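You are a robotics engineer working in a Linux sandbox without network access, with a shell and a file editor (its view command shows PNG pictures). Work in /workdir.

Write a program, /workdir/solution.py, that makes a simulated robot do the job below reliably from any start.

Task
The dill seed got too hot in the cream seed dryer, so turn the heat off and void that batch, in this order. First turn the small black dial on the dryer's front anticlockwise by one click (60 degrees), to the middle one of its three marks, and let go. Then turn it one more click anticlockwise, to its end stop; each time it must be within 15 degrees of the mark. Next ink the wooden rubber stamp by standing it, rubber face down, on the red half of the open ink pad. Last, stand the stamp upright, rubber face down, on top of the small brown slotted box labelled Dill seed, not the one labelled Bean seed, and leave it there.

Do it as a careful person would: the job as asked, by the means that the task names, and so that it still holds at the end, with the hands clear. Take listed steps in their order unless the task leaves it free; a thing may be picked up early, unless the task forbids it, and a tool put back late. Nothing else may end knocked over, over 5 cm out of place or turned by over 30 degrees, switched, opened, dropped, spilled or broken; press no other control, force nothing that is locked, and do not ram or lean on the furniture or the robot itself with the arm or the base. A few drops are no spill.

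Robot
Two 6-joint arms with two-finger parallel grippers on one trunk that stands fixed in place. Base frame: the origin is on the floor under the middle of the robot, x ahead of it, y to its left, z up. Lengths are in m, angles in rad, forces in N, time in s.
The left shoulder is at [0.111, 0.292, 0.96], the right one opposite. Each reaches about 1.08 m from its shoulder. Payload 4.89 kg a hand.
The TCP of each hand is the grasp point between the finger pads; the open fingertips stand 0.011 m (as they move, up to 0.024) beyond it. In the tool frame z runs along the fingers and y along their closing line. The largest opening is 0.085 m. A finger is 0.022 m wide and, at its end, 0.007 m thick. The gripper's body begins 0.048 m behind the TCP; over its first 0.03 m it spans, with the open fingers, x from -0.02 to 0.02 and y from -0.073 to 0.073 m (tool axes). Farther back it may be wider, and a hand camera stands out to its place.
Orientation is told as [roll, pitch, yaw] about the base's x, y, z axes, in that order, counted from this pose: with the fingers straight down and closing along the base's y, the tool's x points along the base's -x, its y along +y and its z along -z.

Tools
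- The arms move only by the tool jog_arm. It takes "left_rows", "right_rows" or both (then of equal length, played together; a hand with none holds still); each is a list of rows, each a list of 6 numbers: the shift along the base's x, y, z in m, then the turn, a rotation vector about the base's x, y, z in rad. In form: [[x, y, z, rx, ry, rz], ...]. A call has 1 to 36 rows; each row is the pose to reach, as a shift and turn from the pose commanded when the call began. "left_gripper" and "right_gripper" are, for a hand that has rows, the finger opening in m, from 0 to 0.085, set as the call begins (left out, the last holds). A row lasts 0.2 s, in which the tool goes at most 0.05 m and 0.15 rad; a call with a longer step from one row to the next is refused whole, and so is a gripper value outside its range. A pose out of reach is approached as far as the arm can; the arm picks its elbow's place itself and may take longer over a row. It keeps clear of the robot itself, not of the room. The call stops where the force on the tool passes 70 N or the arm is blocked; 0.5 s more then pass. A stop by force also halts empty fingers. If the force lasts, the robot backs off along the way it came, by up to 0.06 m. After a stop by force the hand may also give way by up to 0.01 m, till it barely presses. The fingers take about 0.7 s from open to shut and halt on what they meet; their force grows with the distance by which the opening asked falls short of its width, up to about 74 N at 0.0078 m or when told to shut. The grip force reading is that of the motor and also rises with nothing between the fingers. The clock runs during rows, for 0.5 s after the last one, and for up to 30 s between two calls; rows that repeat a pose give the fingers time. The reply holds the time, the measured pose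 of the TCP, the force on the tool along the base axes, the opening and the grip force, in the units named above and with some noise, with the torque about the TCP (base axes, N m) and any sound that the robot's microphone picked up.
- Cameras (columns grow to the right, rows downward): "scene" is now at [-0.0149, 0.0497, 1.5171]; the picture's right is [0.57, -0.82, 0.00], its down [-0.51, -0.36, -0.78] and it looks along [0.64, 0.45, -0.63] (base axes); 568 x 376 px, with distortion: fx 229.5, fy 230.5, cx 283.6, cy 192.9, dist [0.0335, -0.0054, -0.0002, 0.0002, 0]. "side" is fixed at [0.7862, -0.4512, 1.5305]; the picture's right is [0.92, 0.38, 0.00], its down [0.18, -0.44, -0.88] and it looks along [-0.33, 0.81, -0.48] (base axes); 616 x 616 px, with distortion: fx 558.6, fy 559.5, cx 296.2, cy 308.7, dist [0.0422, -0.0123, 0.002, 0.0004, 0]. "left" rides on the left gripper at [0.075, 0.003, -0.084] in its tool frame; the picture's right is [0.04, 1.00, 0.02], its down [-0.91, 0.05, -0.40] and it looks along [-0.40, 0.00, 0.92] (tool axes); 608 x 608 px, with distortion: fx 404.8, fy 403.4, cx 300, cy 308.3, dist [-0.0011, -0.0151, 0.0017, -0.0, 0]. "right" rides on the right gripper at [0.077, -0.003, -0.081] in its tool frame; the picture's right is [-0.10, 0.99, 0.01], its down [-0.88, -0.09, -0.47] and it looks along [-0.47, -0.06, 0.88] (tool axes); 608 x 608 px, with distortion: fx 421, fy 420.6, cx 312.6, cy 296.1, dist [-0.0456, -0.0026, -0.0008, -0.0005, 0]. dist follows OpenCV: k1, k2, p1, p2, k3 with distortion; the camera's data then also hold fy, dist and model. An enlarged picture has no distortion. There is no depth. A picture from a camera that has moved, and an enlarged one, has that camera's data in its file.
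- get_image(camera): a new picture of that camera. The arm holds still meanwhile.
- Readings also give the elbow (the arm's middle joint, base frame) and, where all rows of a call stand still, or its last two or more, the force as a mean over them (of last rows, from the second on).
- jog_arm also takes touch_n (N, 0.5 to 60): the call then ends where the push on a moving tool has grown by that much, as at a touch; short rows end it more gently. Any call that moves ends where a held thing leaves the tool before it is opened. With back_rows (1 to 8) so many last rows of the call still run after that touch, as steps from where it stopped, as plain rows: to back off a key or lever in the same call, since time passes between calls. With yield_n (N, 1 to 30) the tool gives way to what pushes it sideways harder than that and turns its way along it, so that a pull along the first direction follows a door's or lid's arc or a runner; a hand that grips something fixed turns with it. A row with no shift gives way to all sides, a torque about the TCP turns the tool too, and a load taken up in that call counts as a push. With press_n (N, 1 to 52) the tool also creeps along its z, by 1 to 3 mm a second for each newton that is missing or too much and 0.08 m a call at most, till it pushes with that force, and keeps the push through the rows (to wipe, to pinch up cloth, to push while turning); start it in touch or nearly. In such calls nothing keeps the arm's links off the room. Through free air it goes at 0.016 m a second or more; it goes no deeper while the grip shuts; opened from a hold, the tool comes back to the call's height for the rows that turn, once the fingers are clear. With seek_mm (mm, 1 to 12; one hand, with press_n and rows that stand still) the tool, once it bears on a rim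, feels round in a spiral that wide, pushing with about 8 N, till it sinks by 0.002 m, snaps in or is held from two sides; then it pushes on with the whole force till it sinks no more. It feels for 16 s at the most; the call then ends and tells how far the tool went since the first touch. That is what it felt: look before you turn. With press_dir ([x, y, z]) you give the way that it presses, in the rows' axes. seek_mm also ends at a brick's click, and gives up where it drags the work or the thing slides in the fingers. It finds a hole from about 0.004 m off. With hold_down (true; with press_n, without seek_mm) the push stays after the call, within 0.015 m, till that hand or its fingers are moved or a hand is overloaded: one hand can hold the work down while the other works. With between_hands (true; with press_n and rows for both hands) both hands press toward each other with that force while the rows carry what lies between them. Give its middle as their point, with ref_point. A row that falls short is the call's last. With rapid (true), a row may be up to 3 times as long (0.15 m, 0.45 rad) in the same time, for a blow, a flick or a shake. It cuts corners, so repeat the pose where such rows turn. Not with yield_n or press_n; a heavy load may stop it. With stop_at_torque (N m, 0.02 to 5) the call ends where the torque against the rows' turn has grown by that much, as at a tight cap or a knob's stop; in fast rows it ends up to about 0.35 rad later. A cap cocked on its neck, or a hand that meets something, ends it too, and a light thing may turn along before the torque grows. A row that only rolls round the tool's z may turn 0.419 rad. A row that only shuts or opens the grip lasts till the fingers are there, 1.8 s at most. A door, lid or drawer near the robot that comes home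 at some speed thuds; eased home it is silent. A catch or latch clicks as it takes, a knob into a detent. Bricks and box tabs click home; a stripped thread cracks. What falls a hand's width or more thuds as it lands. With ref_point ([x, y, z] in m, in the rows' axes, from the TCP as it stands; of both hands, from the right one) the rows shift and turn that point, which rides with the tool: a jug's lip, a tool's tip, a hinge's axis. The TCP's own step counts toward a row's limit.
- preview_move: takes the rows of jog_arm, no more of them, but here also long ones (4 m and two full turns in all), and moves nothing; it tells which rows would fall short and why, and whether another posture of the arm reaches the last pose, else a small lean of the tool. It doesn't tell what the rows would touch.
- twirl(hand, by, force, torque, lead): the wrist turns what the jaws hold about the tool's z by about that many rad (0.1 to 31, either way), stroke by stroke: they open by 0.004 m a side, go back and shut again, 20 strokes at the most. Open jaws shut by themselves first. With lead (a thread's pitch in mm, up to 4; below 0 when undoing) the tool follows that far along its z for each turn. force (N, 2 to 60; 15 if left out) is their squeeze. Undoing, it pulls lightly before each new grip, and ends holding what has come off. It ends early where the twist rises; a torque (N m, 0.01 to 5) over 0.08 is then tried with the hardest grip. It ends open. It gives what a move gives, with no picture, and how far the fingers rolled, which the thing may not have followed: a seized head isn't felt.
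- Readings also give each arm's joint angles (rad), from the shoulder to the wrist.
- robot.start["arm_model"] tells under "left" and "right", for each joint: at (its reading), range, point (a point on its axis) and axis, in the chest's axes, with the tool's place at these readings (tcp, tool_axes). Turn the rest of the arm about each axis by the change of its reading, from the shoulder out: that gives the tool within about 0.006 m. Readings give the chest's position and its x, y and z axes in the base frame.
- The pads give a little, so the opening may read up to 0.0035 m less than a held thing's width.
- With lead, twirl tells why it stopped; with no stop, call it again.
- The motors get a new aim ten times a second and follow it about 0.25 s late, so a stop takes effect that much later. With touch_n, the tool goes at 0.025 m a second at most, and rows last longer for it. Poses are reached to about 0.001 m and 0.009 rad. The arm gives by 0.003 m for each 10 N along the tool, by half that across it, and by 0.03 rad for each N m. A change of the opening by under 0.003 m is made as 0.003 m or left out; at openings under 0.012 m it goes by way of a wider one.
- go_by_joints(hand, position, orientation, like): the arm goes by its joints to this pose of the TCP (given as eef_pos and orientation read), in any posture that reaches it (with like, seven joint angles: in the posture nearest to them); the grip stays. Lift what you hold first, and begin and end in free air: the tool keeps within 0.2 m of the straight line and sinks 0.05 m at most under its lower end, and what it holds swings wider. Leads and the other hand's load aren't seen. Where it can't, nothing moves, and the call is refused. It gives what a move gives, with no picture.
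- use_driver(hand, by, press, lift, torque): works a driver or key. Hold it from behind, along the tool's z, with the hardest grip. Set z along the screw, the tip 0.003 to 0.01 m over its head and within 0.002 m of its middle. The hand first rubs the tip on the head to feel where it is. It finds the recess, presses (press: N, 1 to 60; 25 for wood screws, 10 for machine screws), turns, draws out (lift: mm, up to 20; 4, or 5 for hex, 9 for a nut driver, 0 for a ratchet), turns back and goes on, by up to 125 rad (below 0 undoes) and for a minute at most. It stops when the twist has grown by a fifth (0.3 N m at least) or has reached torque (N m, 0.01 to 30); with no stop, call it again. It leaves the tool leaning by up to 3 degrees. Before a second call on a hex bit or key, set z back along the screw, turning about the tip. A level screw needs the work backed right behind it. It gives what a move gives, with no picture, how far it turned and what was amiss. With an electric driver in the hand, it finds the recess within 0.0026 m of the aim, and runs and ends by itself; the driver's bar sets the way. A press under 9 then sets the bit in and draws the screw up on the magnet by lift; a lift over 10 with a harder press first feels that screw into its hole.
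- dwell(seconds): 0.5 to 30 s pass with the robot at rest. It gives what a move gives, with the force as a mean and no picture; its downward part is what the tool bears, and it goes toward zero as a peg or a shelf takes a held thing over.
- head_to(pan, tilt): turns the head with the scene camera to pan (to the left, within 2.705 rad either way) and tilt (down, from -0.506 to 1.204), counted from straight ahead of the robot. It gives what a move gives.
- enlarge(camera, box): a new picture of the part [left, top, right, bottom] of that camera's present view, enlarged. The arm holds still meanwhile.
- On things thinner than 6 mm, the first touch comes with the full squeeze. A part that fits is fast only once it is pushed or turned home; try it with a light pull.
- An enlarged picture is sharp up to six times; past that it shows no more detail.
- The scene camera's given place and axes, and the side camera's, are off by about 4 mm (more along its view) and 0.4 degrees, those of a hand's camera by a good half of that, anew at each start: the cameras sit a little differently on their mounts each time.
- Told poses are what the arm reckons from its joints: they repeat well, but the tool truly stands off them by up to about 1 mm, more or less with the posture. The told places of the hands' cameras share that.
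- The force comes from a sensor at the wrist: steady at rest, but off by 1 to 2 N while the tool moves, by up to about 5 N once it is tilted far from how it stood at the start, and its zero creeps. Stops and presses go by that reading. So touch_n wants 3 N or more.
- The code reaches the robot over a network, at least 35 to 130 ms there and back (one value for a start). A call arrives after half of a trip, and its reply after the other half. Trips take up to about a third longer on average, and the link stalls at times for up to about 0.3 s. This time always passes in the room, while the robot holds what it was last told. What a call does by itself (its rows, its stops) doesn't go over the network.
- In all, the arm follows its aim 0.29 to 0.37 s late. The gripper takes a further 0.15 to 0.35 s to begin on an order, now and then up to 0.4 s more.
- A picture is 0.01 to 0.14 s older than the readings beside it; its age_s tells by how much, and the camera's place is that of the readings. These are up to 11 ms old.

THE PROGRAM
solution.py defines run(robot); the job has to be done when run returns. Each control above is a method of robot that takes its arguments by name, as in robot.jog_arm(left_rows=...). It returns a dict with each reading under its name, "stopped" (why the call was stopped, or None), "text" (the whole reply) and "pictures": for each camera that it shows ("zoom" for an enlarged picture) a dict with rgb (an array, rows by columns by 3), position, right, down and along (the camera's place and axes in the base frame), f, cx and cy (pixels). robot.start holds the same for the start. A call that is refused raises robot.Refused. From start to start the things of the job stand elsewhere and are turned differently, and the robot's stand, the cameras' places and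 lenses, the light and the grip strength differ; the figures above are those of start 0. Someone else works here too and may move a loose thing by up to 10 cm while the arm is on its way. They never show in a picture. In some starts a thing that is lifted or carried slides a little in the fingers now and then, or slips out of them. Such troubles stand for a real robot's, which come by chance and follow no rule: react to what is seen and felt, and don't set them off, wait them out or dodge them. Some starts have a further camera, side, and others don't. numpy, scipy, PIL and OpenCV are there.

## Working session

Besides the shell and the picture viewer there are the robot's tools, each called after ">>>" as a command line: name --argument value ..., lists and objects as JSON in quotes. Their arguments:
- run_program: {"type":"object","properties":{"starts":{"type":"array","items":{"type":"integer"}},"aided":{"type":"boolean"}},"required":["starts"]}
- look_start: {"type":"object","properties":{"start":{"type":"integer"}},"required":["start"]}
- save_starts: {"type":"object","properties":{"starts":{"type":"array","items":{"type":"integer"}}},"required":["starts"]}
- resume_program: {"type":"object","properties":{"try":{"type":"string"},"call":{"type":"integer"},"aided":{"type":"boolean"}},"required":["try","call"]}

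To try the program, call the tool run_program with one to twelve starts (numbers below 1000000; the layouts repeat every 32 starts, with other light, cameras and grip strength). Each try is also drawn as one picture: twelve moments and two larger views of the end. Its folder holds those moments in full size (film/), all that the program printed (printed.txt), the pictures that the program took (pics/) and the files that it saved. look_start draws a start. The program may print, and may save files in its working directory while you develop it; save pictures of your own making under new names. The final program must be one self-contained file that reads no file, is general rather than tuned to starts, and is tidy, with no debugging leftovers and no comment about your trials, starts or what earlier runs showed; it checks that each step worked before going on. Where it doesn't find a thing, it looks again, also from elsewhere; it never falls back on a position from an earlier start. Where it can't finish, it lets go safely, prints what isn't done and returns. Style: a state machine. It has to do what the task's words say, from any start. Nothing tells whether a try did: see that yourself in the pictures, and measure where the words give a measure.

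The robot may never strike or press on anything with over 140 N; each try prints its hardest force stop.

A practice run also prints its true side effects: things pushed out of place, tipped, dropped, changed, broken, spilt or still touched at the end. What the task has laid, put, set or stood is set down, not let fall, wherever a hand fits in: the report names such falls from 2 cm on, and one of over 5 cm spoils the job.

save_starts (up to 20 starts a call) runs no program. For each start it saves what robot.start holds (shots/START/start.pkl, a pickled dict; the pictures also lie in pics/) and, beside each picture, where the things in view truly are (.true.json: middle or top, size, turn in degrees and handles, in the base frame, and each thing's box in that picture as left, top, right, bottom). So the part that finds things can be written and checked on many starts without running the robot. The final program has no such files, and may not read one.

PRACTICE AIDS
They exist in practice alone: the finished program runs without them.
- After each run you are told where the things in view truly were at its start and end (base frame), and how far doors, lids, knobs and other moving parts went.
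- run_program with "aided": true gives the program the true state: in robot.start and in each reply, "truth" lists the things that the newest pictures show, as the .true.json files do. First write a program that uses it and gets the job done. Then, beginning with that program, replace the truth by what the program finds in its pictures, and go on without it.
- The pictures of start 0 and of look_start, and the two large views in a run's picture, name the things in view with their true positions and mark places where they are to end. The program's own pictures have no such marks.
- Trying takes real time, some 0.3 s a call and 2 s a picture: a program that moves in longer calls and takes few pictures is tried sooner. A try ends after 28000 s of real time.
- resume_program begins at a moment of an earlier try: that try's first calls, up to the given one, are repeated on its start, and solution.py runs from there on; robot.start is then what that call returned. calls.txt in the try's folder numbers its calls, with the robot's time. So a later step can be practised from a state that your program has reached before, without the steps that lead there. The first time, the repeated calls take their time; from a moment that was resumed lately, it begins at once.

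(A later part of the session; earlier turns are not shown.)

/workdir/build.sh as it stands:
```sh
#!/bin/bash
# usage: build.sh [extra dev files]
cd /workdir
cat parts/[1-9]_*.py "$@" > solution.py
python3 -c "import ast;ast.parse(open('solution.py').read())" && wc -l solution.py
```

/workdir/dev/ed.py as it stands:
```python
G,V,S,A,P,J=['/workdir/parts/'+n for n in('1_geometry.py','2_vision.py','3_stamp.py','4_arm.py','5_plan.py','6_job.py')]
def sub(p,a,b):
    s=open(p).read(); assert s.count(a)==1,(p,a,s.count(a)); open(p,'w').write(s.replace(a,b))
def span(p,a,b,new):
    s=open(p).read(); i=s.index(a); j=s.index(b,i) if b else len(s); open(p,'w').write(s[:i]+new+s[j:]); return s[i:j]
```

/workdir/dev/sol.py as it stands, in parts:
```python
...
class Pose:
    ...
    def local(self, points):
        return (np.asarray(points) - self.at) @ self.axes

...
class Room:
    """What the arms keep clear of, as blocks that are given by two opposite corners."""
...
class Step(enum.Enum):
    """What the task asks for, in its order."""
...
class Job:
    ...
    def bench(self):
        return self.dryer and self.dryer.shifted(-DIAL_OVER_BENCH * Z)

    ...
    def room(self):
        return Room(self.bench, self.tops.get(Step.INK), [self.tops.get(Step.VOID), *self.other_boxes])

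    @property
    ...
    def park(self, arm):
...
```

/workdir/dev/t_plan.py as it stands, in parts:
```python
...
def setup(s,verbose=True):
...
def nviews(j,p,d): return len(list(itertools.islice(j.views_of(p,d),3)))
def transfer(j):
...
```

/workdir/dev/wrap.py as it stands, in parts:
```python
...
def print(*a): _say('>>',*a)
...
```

```bash
cd /workdir; cat parts/2_*.py
```

```text
# ------------------------------------------------------------------ pictures

class View:
    """A picture with its camera model, and a mask of what the hand hides in it."""

    def __init__(self, picture):
        self.camera = Pose(np.array(picture["position"], float),
                           np.array([picture[key] for key in ("right", "down", "along")]).T)
        self.focal = np.array([picture["f"], picture.get("fy", picture["f"])], float)
        self.centre = np.array([picture["cx"], picture["cy"]], float)
        self.dist = np.array(picture.get("dist", np.zeros(5)), float)
        self.rgb = np.asarray(picture["rgb"], np.float32) / 255
        self.size = np.array(self.rgb.shape[1::-1])
        self.open = np.ones(self.rgb.shape[:2], np.float32)

    def project(self, points):
        local = self.camera.local(points)
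        depth = np.maximum(local[..., 2], 0.45 * length(local[..., :2]) + 1e-6)
        x, y = local[..., 0] / depth, local[..., 1] / depth
        if self.dist.any():
            k1, k2, p1, p2, k3 = self.dist
            r2 = x * x + y * y
            gain = 1 + r2 * (k1 + r2 * (k2 + r2 * k3))
            x, y = (x * gain + 2 * p1 * x * y + p2 * (r2 + 2 * x * x),
                    y * gain + 2 * p2 * x * y + p1 * (r2 + 2 * y * y))
        return (np.stack([x, y], -1) * self.focal + self.centre).astype(np.float32)

    def ray(self, pixel):
        flat = (np.reshape(pixel, (1, 1, 2)) - self.centre) / self.focal
        x, y = cv2.undistortPoints(flat, np.eye(3), self.dist)[0, 0]
        return unit(self.camera.axes @ [x, y, 1])

    def colours(self, points):
        """The colours at a 2-D array of points, and whether each is in sight."""
        pixels = self.project(points)
        return sample(self.rgb, pixels), sample(self.open, pixels)

    def softened(self, place, width):
        """The same view, blurred by this width at a place."""
        view = copy.copy(self)
        view.rgb = blur(self.rgb, width * self.focal[0] / length(place - self.camera.at))
        return view

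    def hide(self, points):
        hull = cv2.convexHull(self.project(points).astype(np.int32))
        cv2.fillConvexPoly(self.open, hull, 0)


def sample(image, pixels):
    return cv2.remap(image, pixels, None, cv2.INTER_LINEAR)


def blur(image, sigma):
    return cv2.GaussianBlur(image, (0, 0), sigma)


def edge_field(rgb, sigma):
    """How clear an edge each pixel shows, as a vector at twice the angle of its normal."""
    smooth = np.log(blur(rgb, sigma) + 0.04)
    grey = smooth.mean(-1, keepdims=True)
    smooth = grey + 2.5 * (smooth - grey)
    dy, dx = np.gradient(smooth * sigma, axis=(0, 1))
    xx, yy, xy = dot(dx, dx), dot(dy, dy), dot(dx, dy)
    energy = xx + yy
    scale = 0.6 * energy + 0.6 * blur(energy, 2 * sigma) + 0.0008
    return np.dstack([xx - yy, 2 * xy]) / scale[..., None]


def agreement(edges, directions):
    """How well samples of an edge field run along these directions in the picture."""
    x, y = np.moveaxis(unit(directions), -1, 0)
    return edges[..., 0] * (y * y - x * x) - 2 * edges[..., 1] * x * y


# ------------------------------------------------------------------ dryer, pad and boxes

class Pattern:
    """How a thing looks: coloured points in its own frame."""

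    def __init__(self, points, colours, marks):
        self.marks = marks  # parts in sight, and what a match counts for at each
        self.image = np.asarray(colours, np.float32)
        self.points, self.colours = points.reshape(-1, 3), self.image.reshape(-1, 3)

    def score(self, view, poses, scales=1.0):
        """For a batch of poses: the correlation with the picture, marked down where it is hidden."""
        seen, weights = view.colours(poses.place(self.points * np.reshape(scales, (-1, 1, 1))))
        total = weights.sum(1)[:, None] + 1e-3
        seen -= (np.einsum("np,npc->nc", weights, seen) / total)[:, None]
        drawn = self.colours - (weights @ self.colours / total)[:, None]

        def product(first, second):
            return np.einsum("np,npc,npc->n", weights, first, second)

        spread = np.sqrt(product(seen, seen) * product(drawn, drawn)) + 1e-4 * len(self.points)
        return product(seen, drawn) / spread * np.interp(weights.mean(1), *self.marks)

    def score_map(self, colours, weights, quarters):
        """The same score at every point of a map, with the pattern turned by so many quarters."""
        image = np.rot90(self.image - self.colours.mean(0), quarters)
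        colours = colours - np.float32(self.colours.mean())

        def mean(values, drawn=None):
            if drawn is None:
                return cv2.blur(weights * values, image.shape[1::-1])
            return cv2.filter2D(weights * values, -1, drawn / drawn.size)

        part = mean(1) + 1e-3
        product, seen_spread, drawn_spread = 0, mean(dot(colours, colours)), mean(1, dot(image, image))
        for channel in range(3):
            seen, drawn = mean(colours[..., channel]), mean(1, image[..., channel])
            product += mean(colours[..., channel], image[..., channel]) - seen * drawn / part
            seen_spread -= seen * seen / part
            drawn_spread -= drawn * drawn / part
        return product / (np.sqrt(abs(seen_spread * drawn_spread)) + 1e-4) * np.interp(part, *self.marks)


def draw(us, vs, step, ground, patches, plane=(X, Y), marks=((0.1, 0.3), (0, 1))):
    """A flat pattern, given in mm; each patch is a colour and a test of (u, v)."""
    u, v = np.meshgrid(*(np.arange(low, high + step / 2, step) for low, high in (us, vs)),
                       indexing="ij")
    layers = []
    for du, dv in itertools.product(np.array([-3, -1, 1, 3]) * step / 8, repeat=2):
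        layers.append(np.tile(ground, u.shape + (1,)))
        for colour, inside in patches:
            layers[-1][inside(u + du, v + dv)] = colour
    return Pattern(np.stack([u, v], -1) @ np.array(plane) * MM, np.mean(layers, 0), marks)


def oblong(u0, v0, half_u, half_v):
    return lambda u, v: (abs(u - u0) < half_u) & (abs(v - v0) < half_v)


def disc(u0, v0, radius):
    return lambda u, v: np.hypot(u - u0, v - v0) < radius


CREAM, BLACK, WHITE = (0.7, 0.68, 0.62), (0.12, 0.12, 0.12), (0.85, 0.85, 0.8)

# The dryer's frame lies where the dial's axis meets the front: x into the dryer, z up.
# Dial angles count clockwise from straight up, which is about that x.
FRONT = (-Y, Z)
DIAL_OVER_BENCH = 0.252
DIAL_DISC_DEPTH, DIAL_BAR_DEPTH = 0.006, 0.021
PANEL = draw((-32, 236), (-24, 24), 4, CREAM,
             [(BLACK, disc(0, -2, 13)), ((0.12, 0.05, 0.03), oblong(105, 0, 40, 14)),
              ((0.55, 0.45, 0.25), oblong(105, 0, 34, 7)),
              ((0.2, 0.45, 0.25), oblong(205, -2, 20, 12))], FRONT, ((0, 1), (0, 1)))
DISPLAY = draw((59, 151), (-20, 20), 1, CREAM,
               [(BLACK, oblong(105, 0, 40, 14))], FRONT)
DIAL_DISC = draw((-14, 14), (-14, 14), 0.7, CREAM, [(BLACK, disc(0, 0, 12.3))], FRONT)
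POINTER = draw((-2.8, 2.8), (-10, 11), 0.35, BLACK, [(WHITE, oblong(0, 7.8, 1.1, 4.2))], FRONT)

MAP_STEP, MAP_BLUR = 2, 1.2 * MM
TOP_MARKS = ((0.1, 0.35, 1), (0, 0.9, 1))
TOP_SEEN = 0.72

PAD_HEIGHT, PAD_HALF = 0.014, np.array([0.048, 0.029])
PAD_WITH_LID_HALF = np.array([0.055, 0.11])  # the lid may lie on either side
PAD = draw((-54, 54), (-36, 36), MAP_STEP, BLACK,
           [((0.65, 0.17, 0.18), oblong(0, 0, 49.5, 31))], marks=TOP_MARKS)

BOX_HEIGHT, BOX_HALF = 0.030, np.array([0.050, 0.035])
BOX = draw((-48, 48), (-34, 34), MAP_STEP, (0.68, 0.54, 0.38),
           [((0.22, 0.16, 0.11), oblong(u, 14.5, 2.9, 19)) for u in np.linspace(-41, 41, 8)]
           + [(WHITE, oblong(-12.5, -19.5, 30, 9)), ((0.58, 0.58, 0.58), oblong(-12.5, -20.5, 25, 4.5)),
              ((0.8, 0.5, 0.6), disc(35, -19.5, 6))], marks=TOP_MARKS)
LABEL_CORNERS = corners([-0.043, 0.018], [-0.029, -0.010], 0)


def green_spots(view):
    """The pixels at the middle of the biggest green patches."""
    red, green, blue = np.moveaxis(blur(view.rgb, 1.0), -1, 0)
    mask = (green > 1.15 * red + 0.02) & (green > 1.08 * blue)
    _, _, stats, middles = cv2.connectedComponentsWithStats(mask.astype(np.uint8))
    return middles[1 + np.argsort(-stats[1:, cv2.CC_STAT_AREA])[:30]]


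def fit_panel(view, guess):
    """Refine the dryer's frame on its panel; gives (pose, score)."""
    row, score = climb(lambda rows: PANEL.score(view, Pose.level(rows[:, :3], rows[:, 3])),
                       [*guess.at, guess.yaw], [0.008, 0.008, 0.006, 0.06], rounds=22)
    return Pose.level(row[:3], row[3]), score


def find_panel(view):
    """Try each green patch as the dryer's start key; gives the best (pose, score)."""
    guesses = []
    for spot in green_spots(view):
        ray = view.ray(spot)
        reach, yaw, _ = corners(np.geomspace(0.3, 1.3, 30),
                                bearing(ray) + np.arange(-60, 61, 10) * DEG, 0).T
        poses = Pose.level(view.camera.at + reach[:, None] * ray, yaw)
        poses = poses.shifted(0.205 * poses.axes[:, :, 1])
        scores = PANEL.score(view, poses)
        guesses.append((Pose(poses.at[scores.argmax()], poses.axes[scores.argmax()]), scores.max()))
    guesses.sort(key=lambda guess: -guess[1])
    return best_of(fit_panel(view, pose) for pose, _ in guesses[:3])


def best_of(fits):
    return max(fits, key=lambda fit: fit[1], default=(None, -1.0))


def pointer_poses(dryer, angles):
    at = dryer.at - DIAL_BAR_DEPTH * dryer.axes[..., 0]
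    return Pose(np.broadcast_to(at, (len(angles), 3)), dryer.axes @ turn(np.outer(angles, X)))


def read_dial(view, dryer):
    """The angle of the dial's white pointer; gives (angle, score)."""
    angle, across, up = corners(np.arange(-180, 180, 2) * DEG,
                                *[np.arange(-0.5, 0.6, 0.5) * MM] * 2).T
    poses = pointer_poses(dryer, angle).shifted(np.outer(across, dryer.axes[:, 1]) + np.outer(up, Z))
    scores = POINTER.score(view, poses)
    return angle[scores.argmax()], scores.max()


def fit_dial(views, guess, angle, spread):
    """Refine the dryer's frame on its display and dial, at an angle if known; gives (pose, score)."""
    def score(rows):
        dryer, scales = Pose.level(rows[:, :3], rows[:, 3]), rows[:, 4]
        parts = [(DISPLAY, dryer), (DIAL_DISC, dryer.shifted(-DIAL_DISC_DEPTH / 2 * dryer.axes[..., 0]))]
        if angle is not None:
            parts.append((POINTER, pointer_poses(dryer, np.full(len(rows), angle))))
        scores = [part.score(view, poses, scales) for view in views for part, poses in parts]
        return np.mean(scores, 0) - 0.002 * np.square((scales - 1) / 0.015)

    row, fit = climb(score, [*guess.at, guess.yaw, 1], [spread] * 3 + [6 * spread, 0.004],
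                     rounds=20, count=60)
    return Pose.level(row[:3], row[3]), fit


def fit_top(pattern, view, guess):
    """Refine the pose of a level top at a known height; gives (pose, score)."""
    view = view.softened(guess.at, MAP_BLUR)

    def poses(rows):
        return Pose.level(guess.at + rows[..., :3] * [1, 1, 0], guess.yaw + rows[..., 2])

    def score(rows):
        return pattern.score(view, poses(rows), rows[:, 3]) - 0.002 * np.square((rows[:, 3] - 1) / 0.02)

    row, fit = climb(score, [0, 0, 0, 1], [0.002, 0.002, 0.03, 0.008], rounds=7, count=40)
    return poses(row), fit


def slide_top(pattern, view, guess):
    """Refine a rough guess, which on a box may be off by whole slots; gives (pose, score)."""
    top, _ = fit_top(pattern, view, guess)
    places = top.place(np.outer(np.arange(-50, 51) * MM, X))
    scores = pattern.score(view, Pose.level(places, np.full(len(places), top.yaw)))
    return fit_top(pattern, view, Pose(places[scores.argmax()], top.axes))


def find_tops(pattern, views, middle, half):
    """The (pose, score) of each level top like the pattern, within half of a middle pose."""
    rim = middle.place(corners(*np.outer(half + 0.06, [-1, 1]), 0))
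    fits = []
    for view in views:
        guesses, soft = [], view.softened(middle.at, MAP_BLUR)
        for yaw in np.arange(0, 90, 7.5) * DEG:
            frame = Pose.level(middle.at, yaw)
            xs, ys = (np.arange(-end, end, MAP_STEP * MM) for end in frame.local(rim).max(0)[:2])
            points = frame.place(lattice(xs, ys, 0)[:, :, 0])
            within = (abs(middle.local(points)[..., :2]) < half).all(-1)
            colours, weights = soft.colours(points)
            for quarters in range(4):
                scores = pattern.score_map(colours, weights, quarters) * within
                guesses += [(Pose.level(points[index], yaw + quarters * 90 * DEG), scores[index])
                            for index in peaks(scores, 2, 25) if scores[index] > TOP_SEEN - 0.15]
        fits += [slide_top(pattern, view, pose) for pose, _ in apart(guesses, 0.03)[:5]]
    return [fit for fit in apart(fits, 0.065) if fit[1] > TOP_SEEN]


def apart(fits, distance):
    """The (pose, score) pairs, best first, without those close to a better one."""
    kept = []
    for pose, score in sorted(fits, key=lambda fit: -fit[1]):
        if all(length(pose.at - other.at) > distance for other, _ in kept):
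            kept.append((pose, score))
    return kept


def read_label(view, box):
    """'Dill', 'Bean' or None. Past the capital, Dill has tall letters and Bean none."""
    points = lattice(np.arange(-41, 16, 0.25), np.arange(-26.7, -12.3, 0.25), 0)[:, :, 0] * MM
    colours, in_sight = view.colours(box.place(points))
    shade = colours[..., :2].mean(-1)
    paper = cv2.morphologyEx(shade, cv2.MORPH_CLOSE, np.ones((15, 15)))
    darkness = 1 - shade / (paper + 1e-3)
    ink = darkness > max(0.5 * np.percentile(darkness, 97), 0.12)
    if in_sight.min() < 0.5 or not 0.1 < ink.mean() < 0.45:
        return None
    (left, foot), (right, head) = np.percentile(np.argwhere(ink), [0.5, 99.5], axis=0).astype(int)
    wide, high = right - left, head - foot
    letters = ink[left + int(0.2 * wide):left + int(0.38 * wide)]
    tall = letters[:, foot + int(0.75 * high):head].mean()
    if letters[:, foot:foot + high // 2].mean() < 0.15 or 0.06 < tall < 0.14:
        return None
    return "Dill" if tall > 0.1 else "Bean"


def hide_block(view, top, half, height):
    view.hide(top.place(corners(*np.outer(half + 0.008, [-1, 1]), [-height, 0])))


# ------------------------------------------------------------------ bystanders

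# For low and tall things: the heights at which to look for their sides, and the height to allow.
BYSTANDER_KINDS = ((np.linspace(0.015, 0.085, 15), 0.125), (np.linspace(0.06, 0.17, 15), 0.24))
BYSTANDER_SEEN, BYSTANDER_MARGIN = 0.55, 0.012


def upright_scores(views, feet, heights):
    """How well the views agree that an upright edge stands on each of a 2-D array of points."""
    on_edges, coverage = 0, 1
    for view in views:
        in_sight = cv2.erode(view.open, np.ones((5, 5)))
        field = edge_field(view.rgb, 1.2) * in_sight[..., None]
        levels = [view.project(feet + height * Z) for height in heights]
        along = [agreement(sample(field, level), levels[1] - levels[0]) / 0.6 for level in levels]
        on_edges += cv2.dilate(np.clip(along, 0, 1).mean(0), np.ones((3, 3)))
        coverage += np.mean([sample(in_sight, level) for level in levels], 0)
    return on_edges / coverage


def find_bystanders(views, room, span):
    """Blocks, as two corners in the bench's frame, round what else stands on a span of the bench."""
    feet = lattice(np.arange(-0.18, 0.16, 0.002), np.arange(*span, 0.002), 0)[:, :, 0]
    blocks = []
    for heights, top in BYSTANDER_KINDS:
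        unknown = room.gaps(room.bench.place(feet + heights.mean() * Z)) > 0.025
        edges = unknown & (upright_scores(views, room.bench.place(feet), heights) > BYSTANDER_SEEN)
        count, groups = cv2.connectedComponents(cv2.dilate(edges.astype(np.uint8), np.ones((25, 25))))
        for group in range(1, count):
            points = feet[edges & (groups == group)][:, :2]
            if len(points) >= 10:
                blocks.append(((*points.min(0) - BYSTANDER_MARGIN, 0),
                               (*points.max(0) + BYSTANDER_MARGIN, top)))
    return blocks
```

```bash
cd /workdir; cat parts/3_*.py; nproc
```

```text
# ------------------------------------------------------------------ the stamp

# The stamp's frame lies at the middle of its ball: z away from the rubber, x along the block.
STAMP_SEEN = 0.41
BALL_RADIUS = 0.0157
BALL_OVER_FOOT = 0.0625
FOOT = -BALL_OVER_FOOT * Z
BLOCK_MIDDLE, BLOCK_HALF = np.array([0, 0, -0.0513]), np.array([0.0305, 0.0155, 0.0078])
RUBBER_CORNERS = corners([-0.029, 0.029], [-0.014, 0.014], -BALL_OVER_FOOT)
BLOCK_CORNERS = BLOCK_MIDDLE + BLOCK_HALF * corners(*[[-1, 1]] * 3)
HANDLE_CONES = np.array([[[14.3, -7], [7.2, -26]], [[7.2, -26], [8.9, -42]]]) * MM  # radius, z
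HANDLE_BALLS = np.array([[15.7, 0], [11.6, -12], [8.4, -21], [7.6, -31], [8.3, -39]]) * MM


def block_edges():
    """Points on the block's edges, with the normals of the two faces that meet there."""
    rows = []
    for first, second, along in ((X, Y, Z), (Y, Z, X), (Z, X, Y)):
        half = BLOCK_HALF @ along - 0.003
        for a, b, offset in corners([-1, 1], [-1, 1], np.linspace(-half, half, int(half / 0.0022) + 1)):
            point = BLOCK_MIDDLE + BLOCK_HALF * (a * first + b * second) + offset * along
            rows.append((point, a * first, b * second))
    return np.swapaxes(rows, 0, 1)


EDGE_POINTS, *EDGE_FACES = block_edges()


def stamp_outline(eyes):
    """The stamp's edges as seen from places in its frame: points, tangents and weights."""
    eyes = eyes[:, None]
    toward = unit(eyes)
    across = unit(np.cross(toward, Z + 1e-3 * X))
    angles = np.linspace(0, 2 * np.pi, 26, endpoint=False)[:, None]
    normals = np.cos(angles) * across + np.sin(angles) * np.cross(across, toward)
    normals = unit(normals + toward * BALL_RADIUS / length(eyes)[..., None])
    parts = [(BALL_RADIUS * normals, np.cross(normals, toward), normals[..., 2] > -0.42)]

    for ((r0, z0), (r1, z1)), side in itertools.product(HANDLE_CONES, (-1, 1)):
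        slope = (r1 - r0) / (z1 - z0)
        cosine = (r0 + slope * (eyes[..., 2] - z0)) / (length(eyes[..., :2]) + 1e-9)
        angle = np.arctan2(eyes[..., 1], eyes[..., 0]) + side * np.arccos(np.clip(cosine, -1, 1))
        outward = np.cos(angle)[..., None] * X + np.sin(angle)[..., None] * Y
        run = (r1 - r0) * outward + (z1 - z0) * Z
        points = r0 * outward + z0 * Z + np.linspace(0.1, 0.9, 5)[:, None] * run
        parts.append((points, np.repeat(unit(run), 5, 1), np.repeat(abs(cosine) < 1, 5, 1)))

    faces = sum((dot(eyes - EDGE_POINTS, normal) > 0).astype(int) for normal in EDGE_FACES)
    shape = faces.shape + (3,)
    parts.append((np.broadcast_to(EDGE_POINTS, shape), np.broadcast_to(np.cross(*EDGE_FACES), shape),
                  np.array([0, 1, 0.35])[faces]))

    points, tangents, weights = (np.concatenate(column, 1) for column in zip(*parts))
    sight = unit(eyes - points)
    for radius, height in HANDLE_BALLS:
        to_ball = height * Z - points
        ahead = dot(to_ball, sight)
        weights[(ahead > 0.004) & (dot(to_ball, to_ball) - ahead ** 2 < (radius - MM / 2) ** 2)] = 0
    walls = [(BLOCK_MIDDLE + side * (BLOCK_HALF - MM) - points) / (sight + 1e-9) for side in (-1, 1)]
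    enter, leave = np.minimum(*walls).max(-1), np.maximum(*walls).min(-1)
    weights[(enter < leave) & (leave > 0)] = 0
    return points, tangents, weights * length(np.cross(tangents, sight))


class StampView:
    """The edges that a view shows round one place, sharp and blurred."""

    REACH, RESOLUTION = 0.11, 0.0005

    def __init__(self, view, place):
        self.view = view
        pixel = length(place - view.camera.at) / view.focal[0]
        self.zoom = pixel / self.RESOLUTION
        self.origin = (view.project(place) - self.REACH / pixel).astype(np.float32)
        steps = np.arange(2 * self.REACH / self.RESOLUTION) / self.zoom
        pixels = (np.dstack(np.meshgrid(steps, steps)) + self.origin).astype(np.float32)
        rgb = sample(blur(view.rgb, max(0.5 / self.zoom, 0.3)), pixels)
        in_sight = cv2.erode(sample(view.open, pixels), np.ones((5, 5)))[..., None]
        sharp = edge_field(rgb, max(1.3, 0.8 * self.zoom)) * in_sight
        self.fields = {False: np.dstack([sharp, in_sight]),
                       True: np.dstack([blur(sharp, 3.0), in_sight])}

    def support(self, poses, rough):
        """For a batch of poses, by handle and block: how much outline lies on edges, and in sight."""
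        eyes = np.einsum("ni,nij->nj", self.view.camera.at - poses.at, poses.axes)
        points, tangents, weights = stamp_outline(eyes)
        pixels = self.view.project(poses.place(points))
        edges = sample(self.fields[rough], (pixels - self.origin) * np.float32(self.zoom))
        on_edges = agreement(edges, self.view.project(poses.place(points + MM * tangents)) - pixels)
        parts = [0, weights.shape[1] - len(EDGE_POINTS)]
        return [np.add.reduceat(weights * share, parts, 1) for share in (on_edges, edges[..., 2])]


def stamp_score(stamp_views, poses, rough=False):
    on_edges, in_sight = np.sum([view.support(poses, rough) for view in stamp_views], 0)
    shares = on_edges / (in_sight + 6 * np.sqrt(len(stamp_views)))
    return (shares.sum(1) + shares.min(1)) / 3


def fit_stamp(stamp_views, guess, shift=0.004, swing=0.15):
    """Refine the stamp's pose, which is off by about this shift and swing; gives (pose, score)."""
    spread = np.repeat([shift, swing], 3)

    def poses(rows):
        return Pose(guess.at + rows[..., :3], turn(rows[..., 3:]) @ guess.axes)

    def score(rows, rough=False):
        doubt = 0.01 * np.square(rows / spread).sum(1)
        return stamp_score(stamp_views, poses(rows), rough) - doubt / (1 + rough)

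    row, _ = climb(lambda rows: score(rows, True), np.zeros(6), 0.6 * spread, rounds=10, count=70)
    row, fit = climb(score, row, np.repeat([0.0007, 0.03], 3), rounds=10, count=70)
    return poses(row), fit


def stamp_attitudes():
    """Axes spread over the ways in which the stamp can stand, lean or lie."""
    attitudes = []
    for tilt in np.arange(0, 131, 10) * DEG:
        for heading in np.linspace(0, 2 * np.pi, int(1 + 48 * np.sin(tilt)), endpoint=False):
            spins = np.arange(0, 180, 15 if tilt else 5) * DEG
            attitudes.append(turn(heading * Z) @ turn(tilt * Y) @ turn(np.outer(spins, Z)))
    return np.concatenate(attitudes)


ATTITUDES = stamp_attitudes()


def stamp_at_ball(views, ball):
    """The stamp's likeliest pose with its ball about here; gives (pose, score)."""
    stamp_views = [StampView(view, ball) for view in views]
    scores = stamp_score(stamp_views, Pose(np.tile(ball, (len(ATTITUDES), 1)), ATTITUDES), True)
    upright = ATTITUDES[:, 2, 2] > 0.999
    picks = [np.argmax(scores + upright)]
    for _ in range(3):
        alike = abs(dot(ATTITUDES[:, :, 0], ATTITUDES[picks[-1], :, 0])) > 0.85
        scores[alike & (dot(ATTITUDES[:, :, 2], ATTITUDES[picks[-1], :, 2]) > 0.94)] = -1
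        picks.append(scores.argmax())
    return best_of(fit_stamp(stamp_views, Pose(ball, ATTITUDES[pick])) for pick in picks)


def ball_scores(view, places):
    """How much each place looks like the stamp's wooden ball, and whether it is in sight.

    The picture is redrawn stereographically, so that a ball is round anywhere in it.
    """
    toward = unit(places.mean((0, 1, 2)) - view.camera.at)
    across = unit(np.cross(view.camera.axes[:, 1], toward))
    frame = Pose(view.camera.at, np.column_stack([across, np.cross(toward, across), toward]))
    local = frame.local(places).reshape(len(places), -1, 3)
    distance = length(local)
    flat = local[..., :2] / (distance + local[..., 2])[..., None]
    radii = BALL_RADIUS / (distance + local[..., 2])
    gain = 13 / np.median(radii)
    low, high = flat.min((0, 1)) - 2 * radii.max(), flat.max((0, 1)) + 2 * radii.max()
    u, v = np.meshgrid(*(np.arange(a, b, 1 / gain) for a, b in zip(low, high)))
    pixels = view.project(frame.place(np.dstack([2 * u, 2 * v, 1 - u * u - v * v])))
    rgb = sample(blur(view.rgb, max(view.focal[0] / gain, 0.3)), pixels)
    in_sight = cv2.erode(sample(view.open, pixels), np.ones((5, 5)))
    field = edge_field(rgb, 0.9) * in_sight[..., None]
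    red, green, blue = np.moveaxis(blur(rgb, 1.5), -1, 0)
    wooden = (red > 1.04 * green) & (red > 1.25 * blue) & (green - blue > 0.15 * (red - blue))
    wooden = np.minimum(2 * blur(wooden.astype(np.float32), 5), 1)

    spots = ((flat - low) * gain).astype(np.float32)
    radii = np.rint(radii * gain)
    scores = np.zeros(radii.shape, np.float32)
    for radius in np.unique(radii):
        x, y = np.meshgrid(*[np.arange(-radius - 2, radius + 3)] * 2)
        ring = np.exp(-np.square(np.hypot(x, y) - radius))
        ring, angle = ring / ring.sum(), 2 * np.arctan2(y, x)
        roundness = (cv2.filter2D(field[..., 0], -1, ring * np.cos(angle))
                     + cv2.filter2D(field[..., 1], -1, ring * np.sin(angle)))
        scores += (radii == radius) * sample(roundness * wooden, spots)
    shape = places.shape[:3]
    return scores.reshape(shape), sample(blur(in_sight, 8), spots).reshape(shape)


def find_stamp(views, middle, half):
    """Search two or more views of the bench within half of a middle pose; gives (pose, score)."""
    places = middle.place(lattice(*(np.arange(-h, h, 0.002) for h in half),
                                  np.arange(0.012, 0.1, 0.004)))
    each, in_sight = np.swapaxes([ball_scores(view, places) for view in views], 0, 1)
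    scores = np.sort(each, 0)[-2] + each.sum(0) / (in_sight.sum(0) + 1)
    balls = [index for index in peaks(scores, 6, 8) if scores[index] > 0.6 * scores.max()]
    return best_of(stamp_at_ball(views, places[index]) for index in balls)


def hide_stamp(view, stamp):
    view.hide(stamp.place(BLOCK_MIDDLE + 1.15 * (BLOCK_CORNERS - BLOCK_MIDDLE)))
    rim = unit(corners(*[[-1, -0.4, 0.4, 1]] * 3))
    view.hide(stamp.place(np.vstack([(r + MM) * rim + z * Z for r, z in HANDLE_BALLS[[0, -1]]])))


def settled(stamp, bench):
    """A stamp at rest that looks nearly upright is upright, and its ball isn't sunk in the bench."""
    stamp = stamp.shifted(max(bench.at[2] + BALL_RADIUS - stamp.at[2], 0) * Z)
    return Pose.level(stamp.at, stamp.yaw) if stamp.tilt < 12 * DEG else stamp


def stands_on(stamp, top, half):
    rubber = top.local(stamp.place(RUBBER_CORNERS))
    return stamp.tilt < DEG and (abs(rubber) < [*half, 0.009]).all()


def slide_in(views, held):
    """The held stamp's new pose if the views clearly show one, else None; all in the tool's frame."""
    stamp_views = [StampView(view, held.at) for view in views]
    _, steady = fit_stamp(stamp_views, held, 0.003, 0.04)
    shifts, spins = np.random.default_rng(0).normal(size=(2, 5000, 3))
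    slides = Pose(held.at + shifts * [0.003, 0.001, 0.004], turn(spins * [0.15, 0.35, 0.2]) @ held.axes)
    picks = np.argsort(-stamp_score(stamp_views, slides, True))[:3]
    slid, score = best_of(fit_stamp(stamp_views, Pose(slides.at[i], slides.axes[i])) for i in picks)
    return slid if score > max(steady + 0.1, STAMP_SEEN) else None


2
```

```bash
cd /workdir/dev; python3 - <<'E'
from ed import *
sub(J,'''        return Room(self.bench, self.tops.get(Step.INK), [self.tops.get(Step.VOID), *self.other_boxes])
''','''        boxes = [self.tops.get(Step.VOID), *self.other_boxes]
        return Room(self.bench, self.tops.get(Step.INK), boxes, self.bystanders)
''')
E
cat t_common.py; ls ../shots
(OMP_NUM_THREADS=1 python3 t_plan.py $(seq 0 15) > /tmp/p1.txt 2>&1 &  OMP_NUM_THREADS=1 python3 t_plan.py $(seq 16 31) > /tmp/p2.txt 2>&1; wait); cat /tmp/p1.txt /tmp/p2.txt
```

```text
import sys,pickle,glob,time,json
sys.path.insert(0,'/workdir/dev')
src=''.join(open(f).read() for f in sorted(glob.glob('/workdir/parts/[1-9]_*.py')))
open('/workdir/dev/sol.py','w').write(src)
from sol import *
import base
np.set_printoptions(precision=1,suppress=True,linewidth=200)
def T(tr,n): return [t for t in tr if n in t['name']]
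def true_dryer(tr):
    d=T(tr,'dial')[0]; return Pose.level(d['pivot'],bearing(d['axis']))
def loadlog(run):
    out=[];last=None
    for tag,cam,p,tr,r in pickle.load(open(run+'/log.pkl','rb')):
        r=r or last; last=r
        v=View(p); tool=None
        if cam in('left','right'):
            tool=Pose(*base.pose(r,cam)); hide_fingers(v,tool,r[cam+'_opening'])
        out.append((tag,v,tr,tool))
    return out
OLD=sorted(glob.glob('/workdir/runs/00[34]_*'))

def overlay(v,poses,size=400,reach=0.06,centre=None):
    p0=poses[0]; c=p0.place([0,0,-0.028]) if centre is None else centre
    r=reach/length(c-v.camera.at)*v.focal[0]; o=v.project(c)-r; k=size/(2*r)
    im=cv2.warpAffine((np.clip(v.rgb*(0.6+0.4*v.open[...,None])*1.15,0,1)*255).astype(np.uint8),np.array([[k,0,-k*o[0]],[0,k,-k*o[1]]],float),(size,size),flags=cv2.INTER_CUBIC)
    for p,col in zip(poses,[(0,255,0),(0,80,255),(255,0,255)]):
        pts,tg,w=stamp_outline(p.local(v.camera.at)[None])
        for u,ww in zip((v.project(p.place(pts[0]))-o)*k,w[0]):
            if ww>0.05: cv2.circle(im,(int(round(u[0]*8)),int(round(u[1]*8))),10 if ww>0.5 else 6,col,-1,cv2.LINE_AA,3)
    return im
def sheet(ims,out,cols=4):
    ims=list(ims)
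    while len(ims)%cols: ims.append(np.zeros_like(ims[0]))
    cv2.imwrite(out,np.vstack([np.hstack(ims[i:i+cols]) for i in range(0,len(ims),cols)])[...,::-1])
class Shot: pass
def shots(run):
    out={};last=None;tr={}
    for i,(n,k,r,state) in enumerate(pickle.load(open((run if '/' in run else '/workdir/runs/'+run)+'/log.pkl','rb'))):
        if 'left_eef_pos' in r: last=r
        now={}
        for t in (r.get('truth') or [])[::-1]: tr[t['name']]=now[t['name']]=t
        if n in('get_image','enlarge'):
            p=list(r['pictures'].values())[0]; p['rgb']=cv2.imdecode(p['jpg'],1)
            s=Shot(); s.i=i; s.pic=p; s.cam=k['camera']; s.zoom=n=='enlarge'; s.state=state; s.truth=dict(tr); s.now=now; s.tool=None; s.r=last
            if s.cam!='scene':
                s.tool=Pose(np.array(last[s.cam+'_eef_pos']),tool_axes(last[s.cam+'_orientation'])); s.opening=last[s.cam+'_opening']
            out[i]=s
    return out
def view(s):
    v=View(s.pic)
    if s.tool: hide_fingers(v,s.tool,s.opening)
    return v
def tstamp(s):
    st=s.truth['rubber stamp']; ball=np.array(st['handles'][0]); ax=unit(ball-st['centre'])
    if st['tilt']<2: return Pose.level(ball+0.0015*Z,st['yaw']*DEG)
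    z=turn(unit(np.cross(Z,ax))*st['tilt']*DEG)@Z; x=turn(st['yaw']*DEG*Z)@X; x=unit(x-z*(x@z))
    return Pose(ball+0.0015*ax,np.column_stack([x,np.cross(z,x),z]))
def tbox(s): b=s.truth['seed drying box']; return Pose.level(np.array(b['centre'])+0.015*Z,b['yaw']*DEG)
def tpad(s): b=s.truth['ink pad']; return Pose.level(b['top'],b['yaw']*DEG)
def tdryer(s): return true_dryer(list(s.truth.values()))
def topview(v,p,half=0.075,size=400):
    a=np.linspace(-half,half,size); c,o=v.colours(p.place(lattice(a,a[::-1],0)[:,:,0].transpose(1,0,2)))
    return (np.clip(c*(0.55+0.45*o[...,None])*1.1,0,1)*255).astype(np.uint8)
def small(v,size=400): return cv2.resize((v.rgb*255).astype(np.uint8),(size,size),interpolation=cv2.INTER_AREA)
0
1
10
11
116
12
13
14
148
15
16
17
18
19
2
20
21
22
23
24
25
26
27
28
29
3
30
31
4
5
52
59
6
7
8
84
9
91
0 43 left 45 lll lll lll lll 3 3 | 3 l [0, 0, 4]>[0, 0, 8] bow0 0.6s | 3 l [0, 0, 38]>[0, 0, -24] bow0 0.6s | 3
1 7 left 45 rrr lll lrr rrr 3 3 | 3 r [0, 0, 37]>[0, 0, -51] bow0 0.6s | 3 r [-15, -2, -81]>[6, -14, 23] bow0 0.9s | 3
2 1 left 45 rrr rrr rrr rrr 3 3 | 3 r [0, 0, -26]>[0, 0, 12] bow0 0.6s | 3 r [0, 0, 42]>[0, 0, -45] bow0 0.6s | 3
3 6 left 45 rrr rrr rrr rrr 3 3 | 3 r [0, 0, -36]>[0, 0, 38] bow0 0.6s | 3 r [0, 0, -7]>[0, 0, -6] bow0 0.6s | 3
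4 6 left 45 rrr lll lrr rrr 3 3 | 3 r [0, 0, -1]>[0, 0, 3] bow0 0.6s | 3 r [0, 0, 3]>[0, 0, -24] bow0 0.5s | 3
5 -41 left 45 rrr rrr rrr rrr 3 3 | 3 r [0, 0, -38]>[0, 0, 30] bow0 0.6s | 3 r [0, 0, 0]>[0, 0, 14] bow0 0.6s | 3
6 -45 left 45 rrr rrr rrr rrr 3 3 | 3 r [0, 0, 14]>[0, 0, -16] bow0 0.6s | 3 r [0, 0, 29]>[0, 0, -30] bow0 0.6s | 3
7 1 left 45 rrr lll lrr rrr 3 3 | 3 r [0, 0, 12]>[0, 0, -12] bow0 0.6s | 3 r [0, 0, 3]>[0, 0, 4] bow0 0.6s | 3
8 3 left 45 rrr lll lrr rrr 3 3 | 3 r [0, 0, -31]>[0, 0, 40] bow0 0.6s | 3 r [0, 0, 10]>[0, 0, -1] bow0 0.6s | 3
9 4 left 45 rrr lll lrr rrr 3 3 | 3 r [0, 0, -35]>[0, 0, 23] bow0 0.6s | 3 r [0, 0, -37]>[0, 0, 32] bow0 0.6s | 3
10 1 left 45 rrr lll lrr rrr 3 3 | 3 r [0, 0, 38]>[0, 0, -32] bow0 0.6s | 3 r [0, 0, -17]>[0, 0, 9] bow0 0.6s | 3
11 2 left 45 rrr lll lrr rrr 3 3 | 3 r [0, 0, -25]>[0, 0, 13] bow0 0.6s | 3 r [0, 0, -32]>[0, 0, 41] bow0 0.5s | 3
12 1 left 45 rrr lll lrr rrr 3 3 | 3 r [0, 0, 34]>[0, 0, -39] bow0 0.6s | 3 r [0, 0, 6]>[0, 0, -19] bow0 0.6s | 3
13 0 left 45 rrr lll lrr rrr 3 3 | 3 r [0, 0, 45]>[0, 0, -40] bow0 0.6s | 3 r [0, 0, -40]>[0, 0, 45] bow0 0.6s | 3
14 0 left 45 rrr rrr rrr rrr 3 3 | 3 r [0, 0, 2]>[0, 0, 11] bow0 0.6s | 3 r [0, 0, 41]>[0, 0, -43] bow0 0.5s | 3
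15 -7 left 45 rrr lll lrr rrr 3 3 | 3 r [0, 0, 17]>[0, 0, -25] bow0 0.6s | 3 r [0, 0, -10]>[0, 0, 5] bow0 0.6s | 3
Traceback (most recent call last):
  File "/workdir/dev/t_plan.py", line 1, in <module>
    from t_common import *
  File "/workdir/dev/t_common.py", line 7, in <module>
    np.set_printoptions(precision=1,suppress=True,linewidth=200)
    ^^
NameError: name 'np' is not defined
```

```bash
cd /workdir/dev; OMP_NUM_THREADS=1 python3 t_plan.py $(seq 16 31) 52 59 84 91 116 148
cat > t_by20.py <<'E'
from t_plan import *
for s in (20,52,84,116,148):
    j=setup(s); j.todo=j.todo[2:]
    j.bystanders=[((-.006,-.632,0),(.060,-.558,.125)),((-.026,-.628,0),(.066,-.570,.24))]
    print(); print(' pad',j.bench.local(j.tops[Step.INK].at)*1000,'box',j.bench.local(j.tops[Step.VOID].at)*1000,'stamp',j.bench.local(j.stamp.at)*1000, nviews(j,j.tops[Step.VOID].at,0.2))
    try:
        for _ in range(2): print(transfer(j),end=' | '); j.todo.pop(0)
        print(nviews(j,j.stamp.at*[1,1,0]+(j.bench.at[2]+0.05)*Z,0.15)); j.park(j.arm)
    except Setback as e: print('SETBACK',e)
E
OMP_NUM_THREADS=1 python3 t_by20.py
```

```text
16 43 left 45 lll lll lll lll 3 3 | 3 l [0, 0, -8]>[0, 0, -2] bow0 0.6s | 3 l [0, 0, -32]>[0, 0, 34] bow0 0.6s | 3
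17 39 left 45 lll lll ll lll 3 3 | 3 l [0, 0, 1]>[0, 0, 6] bow0 0.6s | 3 l [0, 0, 36]>[0, 0, -41] bow0 0.6s | 3
18 1 left 45 rrr lll lrr rrr 3 3 | 3 r [0, 0, 27]>[0, 0, -22] bow0 0.6s | 3 r [0, 0, -7]>[0, 0, -6] bow0 0.6s | 3
19 45 left 45 lll lll lll lll 3 3 | 3 l [0, 0, 6]>[0, 0, -4] bow0 0.6s | 3 l [0, 0, -4]>[0, 0, -2] bow0 0.6s | 3
20 7 left 45 rrr lll llr rrr 3 3 | 3 r [0, 0, 27]>[0, 0, -29] bow0 0.6s | 3 r [0, 0, 1]>[0, 0, -16] bow0 0.6s | 3
21 -51 right 45 rrr rrr rrr rrr 3 3 | 3 r [0, 0, -8]>[0, 0, 19] bow0 0.6s | 3 r [0, 0, 19]>[0, 0, -32] bow0 0.6s | 3
22 5 left 45 rrr lll lrr rrr 3 3 | 3 r [0, 0, 7]>[0, 0, -9] bow0 0.6s | 3 r [0, 0, 21]>[0, 0, -22] bow0 0.5s | 3
23 1 left 45 rrr lll lrr rrr 3 3 | 3 r [0, 0, 30]>[0, 0, -25] bow0 0.6s | 3 r [0, 0, -10]>[0, 0, 6] bow0 0.6s | 3
24 2 left 45 rrr rrr rrr rrr 3 3 | 3 r [0, 0, 21]>[0, 0, -15] bow0 0.6s | 3 r [0, 0, 15]>[0, 0, -26] bow0 0.6s | 3
25 3 left 45 rrr lll lrr rrr 3 3 | 3 r [0, 0, 45]>[0, 0, -36] bow0 0.6s | 3 r [0, 0, 39]>[0, 0, -31] bow0 0.6s | 3
26 2 left 45 rrr rrr rrr rrr 3 3 | 3 r [0, 0, -27]>[0, 0, 39] bow0 0.6s | 3 r [0, 0, 9]>[0, 0, -23] bow0 0.6s | 3
27 42 left 45 lll lll lll lll 3 3 | 3 l [0, 0, -31]>[0, 0, 29] bow0 0.6s | 3 l [0, 0, -46]>[0, 0, 41] bow0 0.6s | 3
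28 1 left 45 rrr lll lrr rrr 3 3 | 3 r [0, 0, -18]>[0, 0, 12] bow0 0.6s | 3 r [0, 0, -18]>[0, 0, 6] bow0 0.6s | 3
29 -4 left 45 rrr rrr rrr rrr 3 3 | 3 r [0, 0, -34]>[0, 0, 34] bow0 0.6s | 3 r [0, 0, 34]>[0, 0, -28] bow0 0.6s | 3
30 -45 left 45 rrr rrr rrr rrr 3 3 | 3 r [0, 0, -35]>[0, 0, 46] bow0 0.7s | 3 r [0, 0, 31]>[0, 0, -44] bow0 0.6s | 3
31 -41 left 45 rrr rrr rrr rrr 3 3 | 3 r [0, 0, -21]>[0, 0, 18] bow0 0.6s | 3 r [0, 0, -12]>[0, 0, 24] bow0 0.5s | 3
52 7 left 45 rrr lll llr rrr 3 3 | 3 r [0, 0, 27]>[0, 0, -29] bow0 0.6s | 3 r [0, 0, 1]>[0, 0, -16] bow0 0.6s | 3
59 42 left 45 lll lll lll lll 3 3 | 3 l [0, 0, -31]>[0, 0, 29] bow0 0.6s | 3 l [0, 0, -46]>[0, 0, 41] bow0 0.6s | 3
84 7 left 45 rrr lll llr rrr 3 3 | 3 r [0, 0, 27]>[0, 0, -29] bow0 0.6s | 3 r [0, 0, 1]>[0, 0, -16] bow0 0.6s | 3
91 42 left 45 lll lll lll lll 3 3 | 3 l [0, 0, -31]>[0, 0, 29] bow0 0.6s | 3 l [0, 0, -46]>[0, 0, 41] bow0 0.6s | 3
116 7 left 45 rrr lll llr rrr 3 3 | 3 r [0, 0, 27]>[0, 0, -29] bow0 0.6s | 3 r [0, 0, 1]>[0, 0, -16] bow0 0.6s | 3
148 7 left 45 rrr lll llr rrr 3 3 | 3 r [0, 0, 27]>[0, 0, -29] bow0 0.6s | 3 r [0, 0, 1]>[0, 0, -16] bow0 0.6s | 3
20 7 left 45 rrr lll llr rrr 3 3 | 
 pad [ -57.4 -747.5   14. ] box [  -9.3 -467.3   30. ] stamp [-118.8 -572.9   61.5] 3
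3 r [0, 0, 27]>[0, 0, -29] bow29 0.5s | 3 r [0, 0, 1]>[0, 0, -16] bow140 0.5s | 3
52 7 left 45 rrr lll llr rrr 3 3 | 
 pad [ -57.4 -747.5   14. ] box [  -9.3 -467.3   30. ] stamp [-118.8 -572.9   61.5] 3
3 r [0, 0, 27]>[0, 0, -29] bow29 0.5s | 3 r [0, 0, 1]>[0, 0, -16] bow140 0.5s | 3
84 7 left 45 rrr lll llr rrr 3 3 | 
 pad [ -57.4 -747.5   14. ] box [  -9.3 -467.3   30. ] stamp [-118.8 -572.9   61.5] 3
3 r [0, 0, 27]>[0, 0, -29] bow29 0.5s | 3 r [0, 0, 1]>[0, 0, -16] bow140 0.5s | 3
116 7 left 45 rrr lll llr rrr 3 3 | 
 pad [ -57.4 -747.5   14. ] box [  -9.3 -467.3   30. ] stamp [-118.8 -572.9   61.5] 3
3 r [0, 0, 27]>[0, 0, -29] bow29 0.5s | 3 r [0, 0, 1]>[0, 0, -16] bow140 0.5s | 3
148 7 left 45 rrr lll llr rrr 3 3 | 
 pad [ -57.5 -748.5   14. ] box [  -9.4 -468.3   30. ] stamp [-118.9 -573.9   61.5] 3
3 r [0, 0, 27]>[0, 0, -29] bow29 0.5s | 3 r [0, 0, 1]>[0, 0, -16] bow140 0.5s | 3
```

```bash
cd /workdir; cat dev/wrap.py; ./build.sh dev/wrap.py
```

```text
# ---- development wrapper
import pickle as _pk, time as _tm, builtins as _bi, traceback as _tb
_LOG=[];_TXT=[];_TRUTH={}
def _say(*a):
    with np.printoptions(precision=1,suppress=True): _TXT.append(' '.join(str(x) for x in a))
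def print(*a): _say('>>',*a)
def _true(name):
    return _TRUTH.get(name)
def _ball():
    st=_true('rubber stamp')
    if st is None: return None,None
    b=np.array(st['handles'][0]); return b+0.0015*unit(b-st['centre']),st
def _stamp_err(p):
    b,st=_ball()
    if b is None: return f'at {np.round(p.at,3).tolist()} tilt {p.tilt/DEG:.0f} yaw {p.yaw/DEG:.0f}'
    return f"err {np.round((p.at-b)*1000,1).tolist()} tilt {p.tilt/DEG:.0f}/{st['tilt']} dyaw {wrap(p.yaw/DEG-st['yaw'],180):.0f}"
class _Rob:
    def __init__(s,r): s._r=r; s.start=r.start; s.Refused=r.Refused; _LOG.append(('start',None,r.start,None)); s._note(r.start)
    def _note(s,out):
        if out.get('pictures'): _TRUTH.pop('rubber stamp',None)
        for t in (out.get('truth') or [])[::-1]:
            if not (t['name']=='seed drying box' and _JOB[0] and _JOB[0].dryer and length(_JOB[0].bench.local(t['centre'])[:2]-[-0.086,-0.325])<0.02): _TRUTH[t['name']]=t
    def __getattr__(s,n):
        def f(**k):
            k=_HOOK(s._r,n,k) or k
            out=getattr(s._r,n)(**k); s._note(out)
            _LOG.append((n,k,out,_STATE[0]))
            if out.get('stopped'): _say('   stop:',out['stopped'][:90])
            if 'heard' in out.get('text',''): _say('   ',[l for l in out['text'].split('\n') if 'heard' in l][0][:80])
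            return out
        return f
_STATE=[None];_JOB=[None]
def _HOOK(r,n,k): return None
def _trace(name,fmt):
    f=globals()[name]
    def g(*a,**k):
        t=_tm.process_time(); out=f(*a,**k)
        try: _say('   ',name,f'#{len(_LOG)-1}',fmt(out,*a),f'{_tm.process_time()-t:.1f}s')
        except Exception as e: _say('   ',name,'?',repr(e))
        return out
    globals()[name]=g
def _dry(p):
    d=_true('seed dryer heat dial')
    if p is None or d is None: return ''
    return np.round(Pose.level(d['pivot'],bearing(d['axis'])).local(p.at)*1000,1).tolist()
def _top(p,pat):
    t=_true('ink pad' if pat is PAD else 'seed drying box')
    if t is None: return np.round(p.at,3).tolist()
    return np.round((p.at-(np.array(t['top']) if pat is PAD else np.array(t['centre'])+0.015*Z))*1000).astype(int).tolist()
_trace('find_panel',lambda o,*a:(round(float(o[1]),2),_dry(o[0])))
_trace('fit_dial',lambda o,*a:(round(float(o[1]),2),_dry(o[0])))
_trace('read_dial',lambda o,*a:(round(o[0]/DEG),round(float(o[1]),2),(_true('seed dryer heat dial') or {}).get('now')))
_trace('find_tops',lambda o,pat,*a:('pad' if pat is PAD else 'box',[(round(float(s),2),_top(p,pat)) for p,s in o]))
_trace('camera_offset',lambda o,*a:(np.round(o[0]*1000,1).tolist(),round(float(o[1]),2)))
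_trace('find_bystanders',lambda o,v,*a:(len(v),np.round(np.array(o).reshape(-1,6)*1000).astype(int).tolist()))
_trace('read_label',lambda o,*a:o)
_trace('find_stamp',lambda o,*a:(round(float(o[1]),2),_stamp_err(o[0])))
_trace('slide_in',lambda o,v,e:('SLID' if o else 'steady',_stamp_err(_JOB[0].arm.tool@(o or e))))
_trace('plan_pick',lambda o,*a:o and (o[0].side,np.round(lean_and_twist(o[1].axes)/DEG).tolist()))
def _state(name):
    f=getattr(Job,name)
    def g(self,*a):
        _STATE[0]=name; _JOB[0]=self
        _say(name.upper(),f'#{len(_LOG)-1}',self.arm.side,'t',self.arm.readings['clock'],'op',self.arm.opening,self.arm.reading('finger_force'),'F',self.arm.reading('ft_force'))
        return f(self,*a)
    setattr(Job,name,g)
for _s in State:
    if _s is not State.END: _state(_s.name.lower())
def _meth(name,fmt):
    f=getattr(Job,name)
    def g(self,*a):
        out=f(self,*a); _say('   ',name,f'#{len(_LOG)-1}',fmt(self,out)); return out
    setattr(Job,name,g)
_LAST={}
for _n in('fit_stamp','best_of'):
    def _mk(n):
        f=globals()[n]
        def g(*a,**k):
            _LAST[n]=f(*a,**k); return _LAST[n]
        globals()[n]=g
    _mk(_n)
_meth('spot_target',lambda j,o:(bool(o),round(float(_LAST['best_of'][1]),2),_top(j.target,PAD if j.inking else BOX)))
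_meth('stamp_in_place',lambda j,o:(bool(o),round(float(_LAST['fit_stamp'][1]),2),_stamp_err(_LAST['fit_stamp'][0])))
_run=run
def run(robot):
    try: _run(_Rob(robot))
    except Exception: _say('>> CRASH',_tb.format_exc()[-700:])
    finally:
        open('trace.txt','w').write('\n'.join(_TXT)+'\n')
        for _,_,out,_ in _LOG:
            for p in (out.get('pictures') or {}).values():
                if 'rgb' in p: p['jpg']=cv2.imencode('.png',np.asarray(p.pop('rgb')))[1]
        _pk.dump(_LOG,open('log.pkl','wb'))
        _bi.print('\n'.join(t[3:] for t in _TXT if t.startswith('>>') and not t.startswith('>> Done'))[-500:],f'cpu {_tm.process_time():.0f}')
1585 solution.py
```

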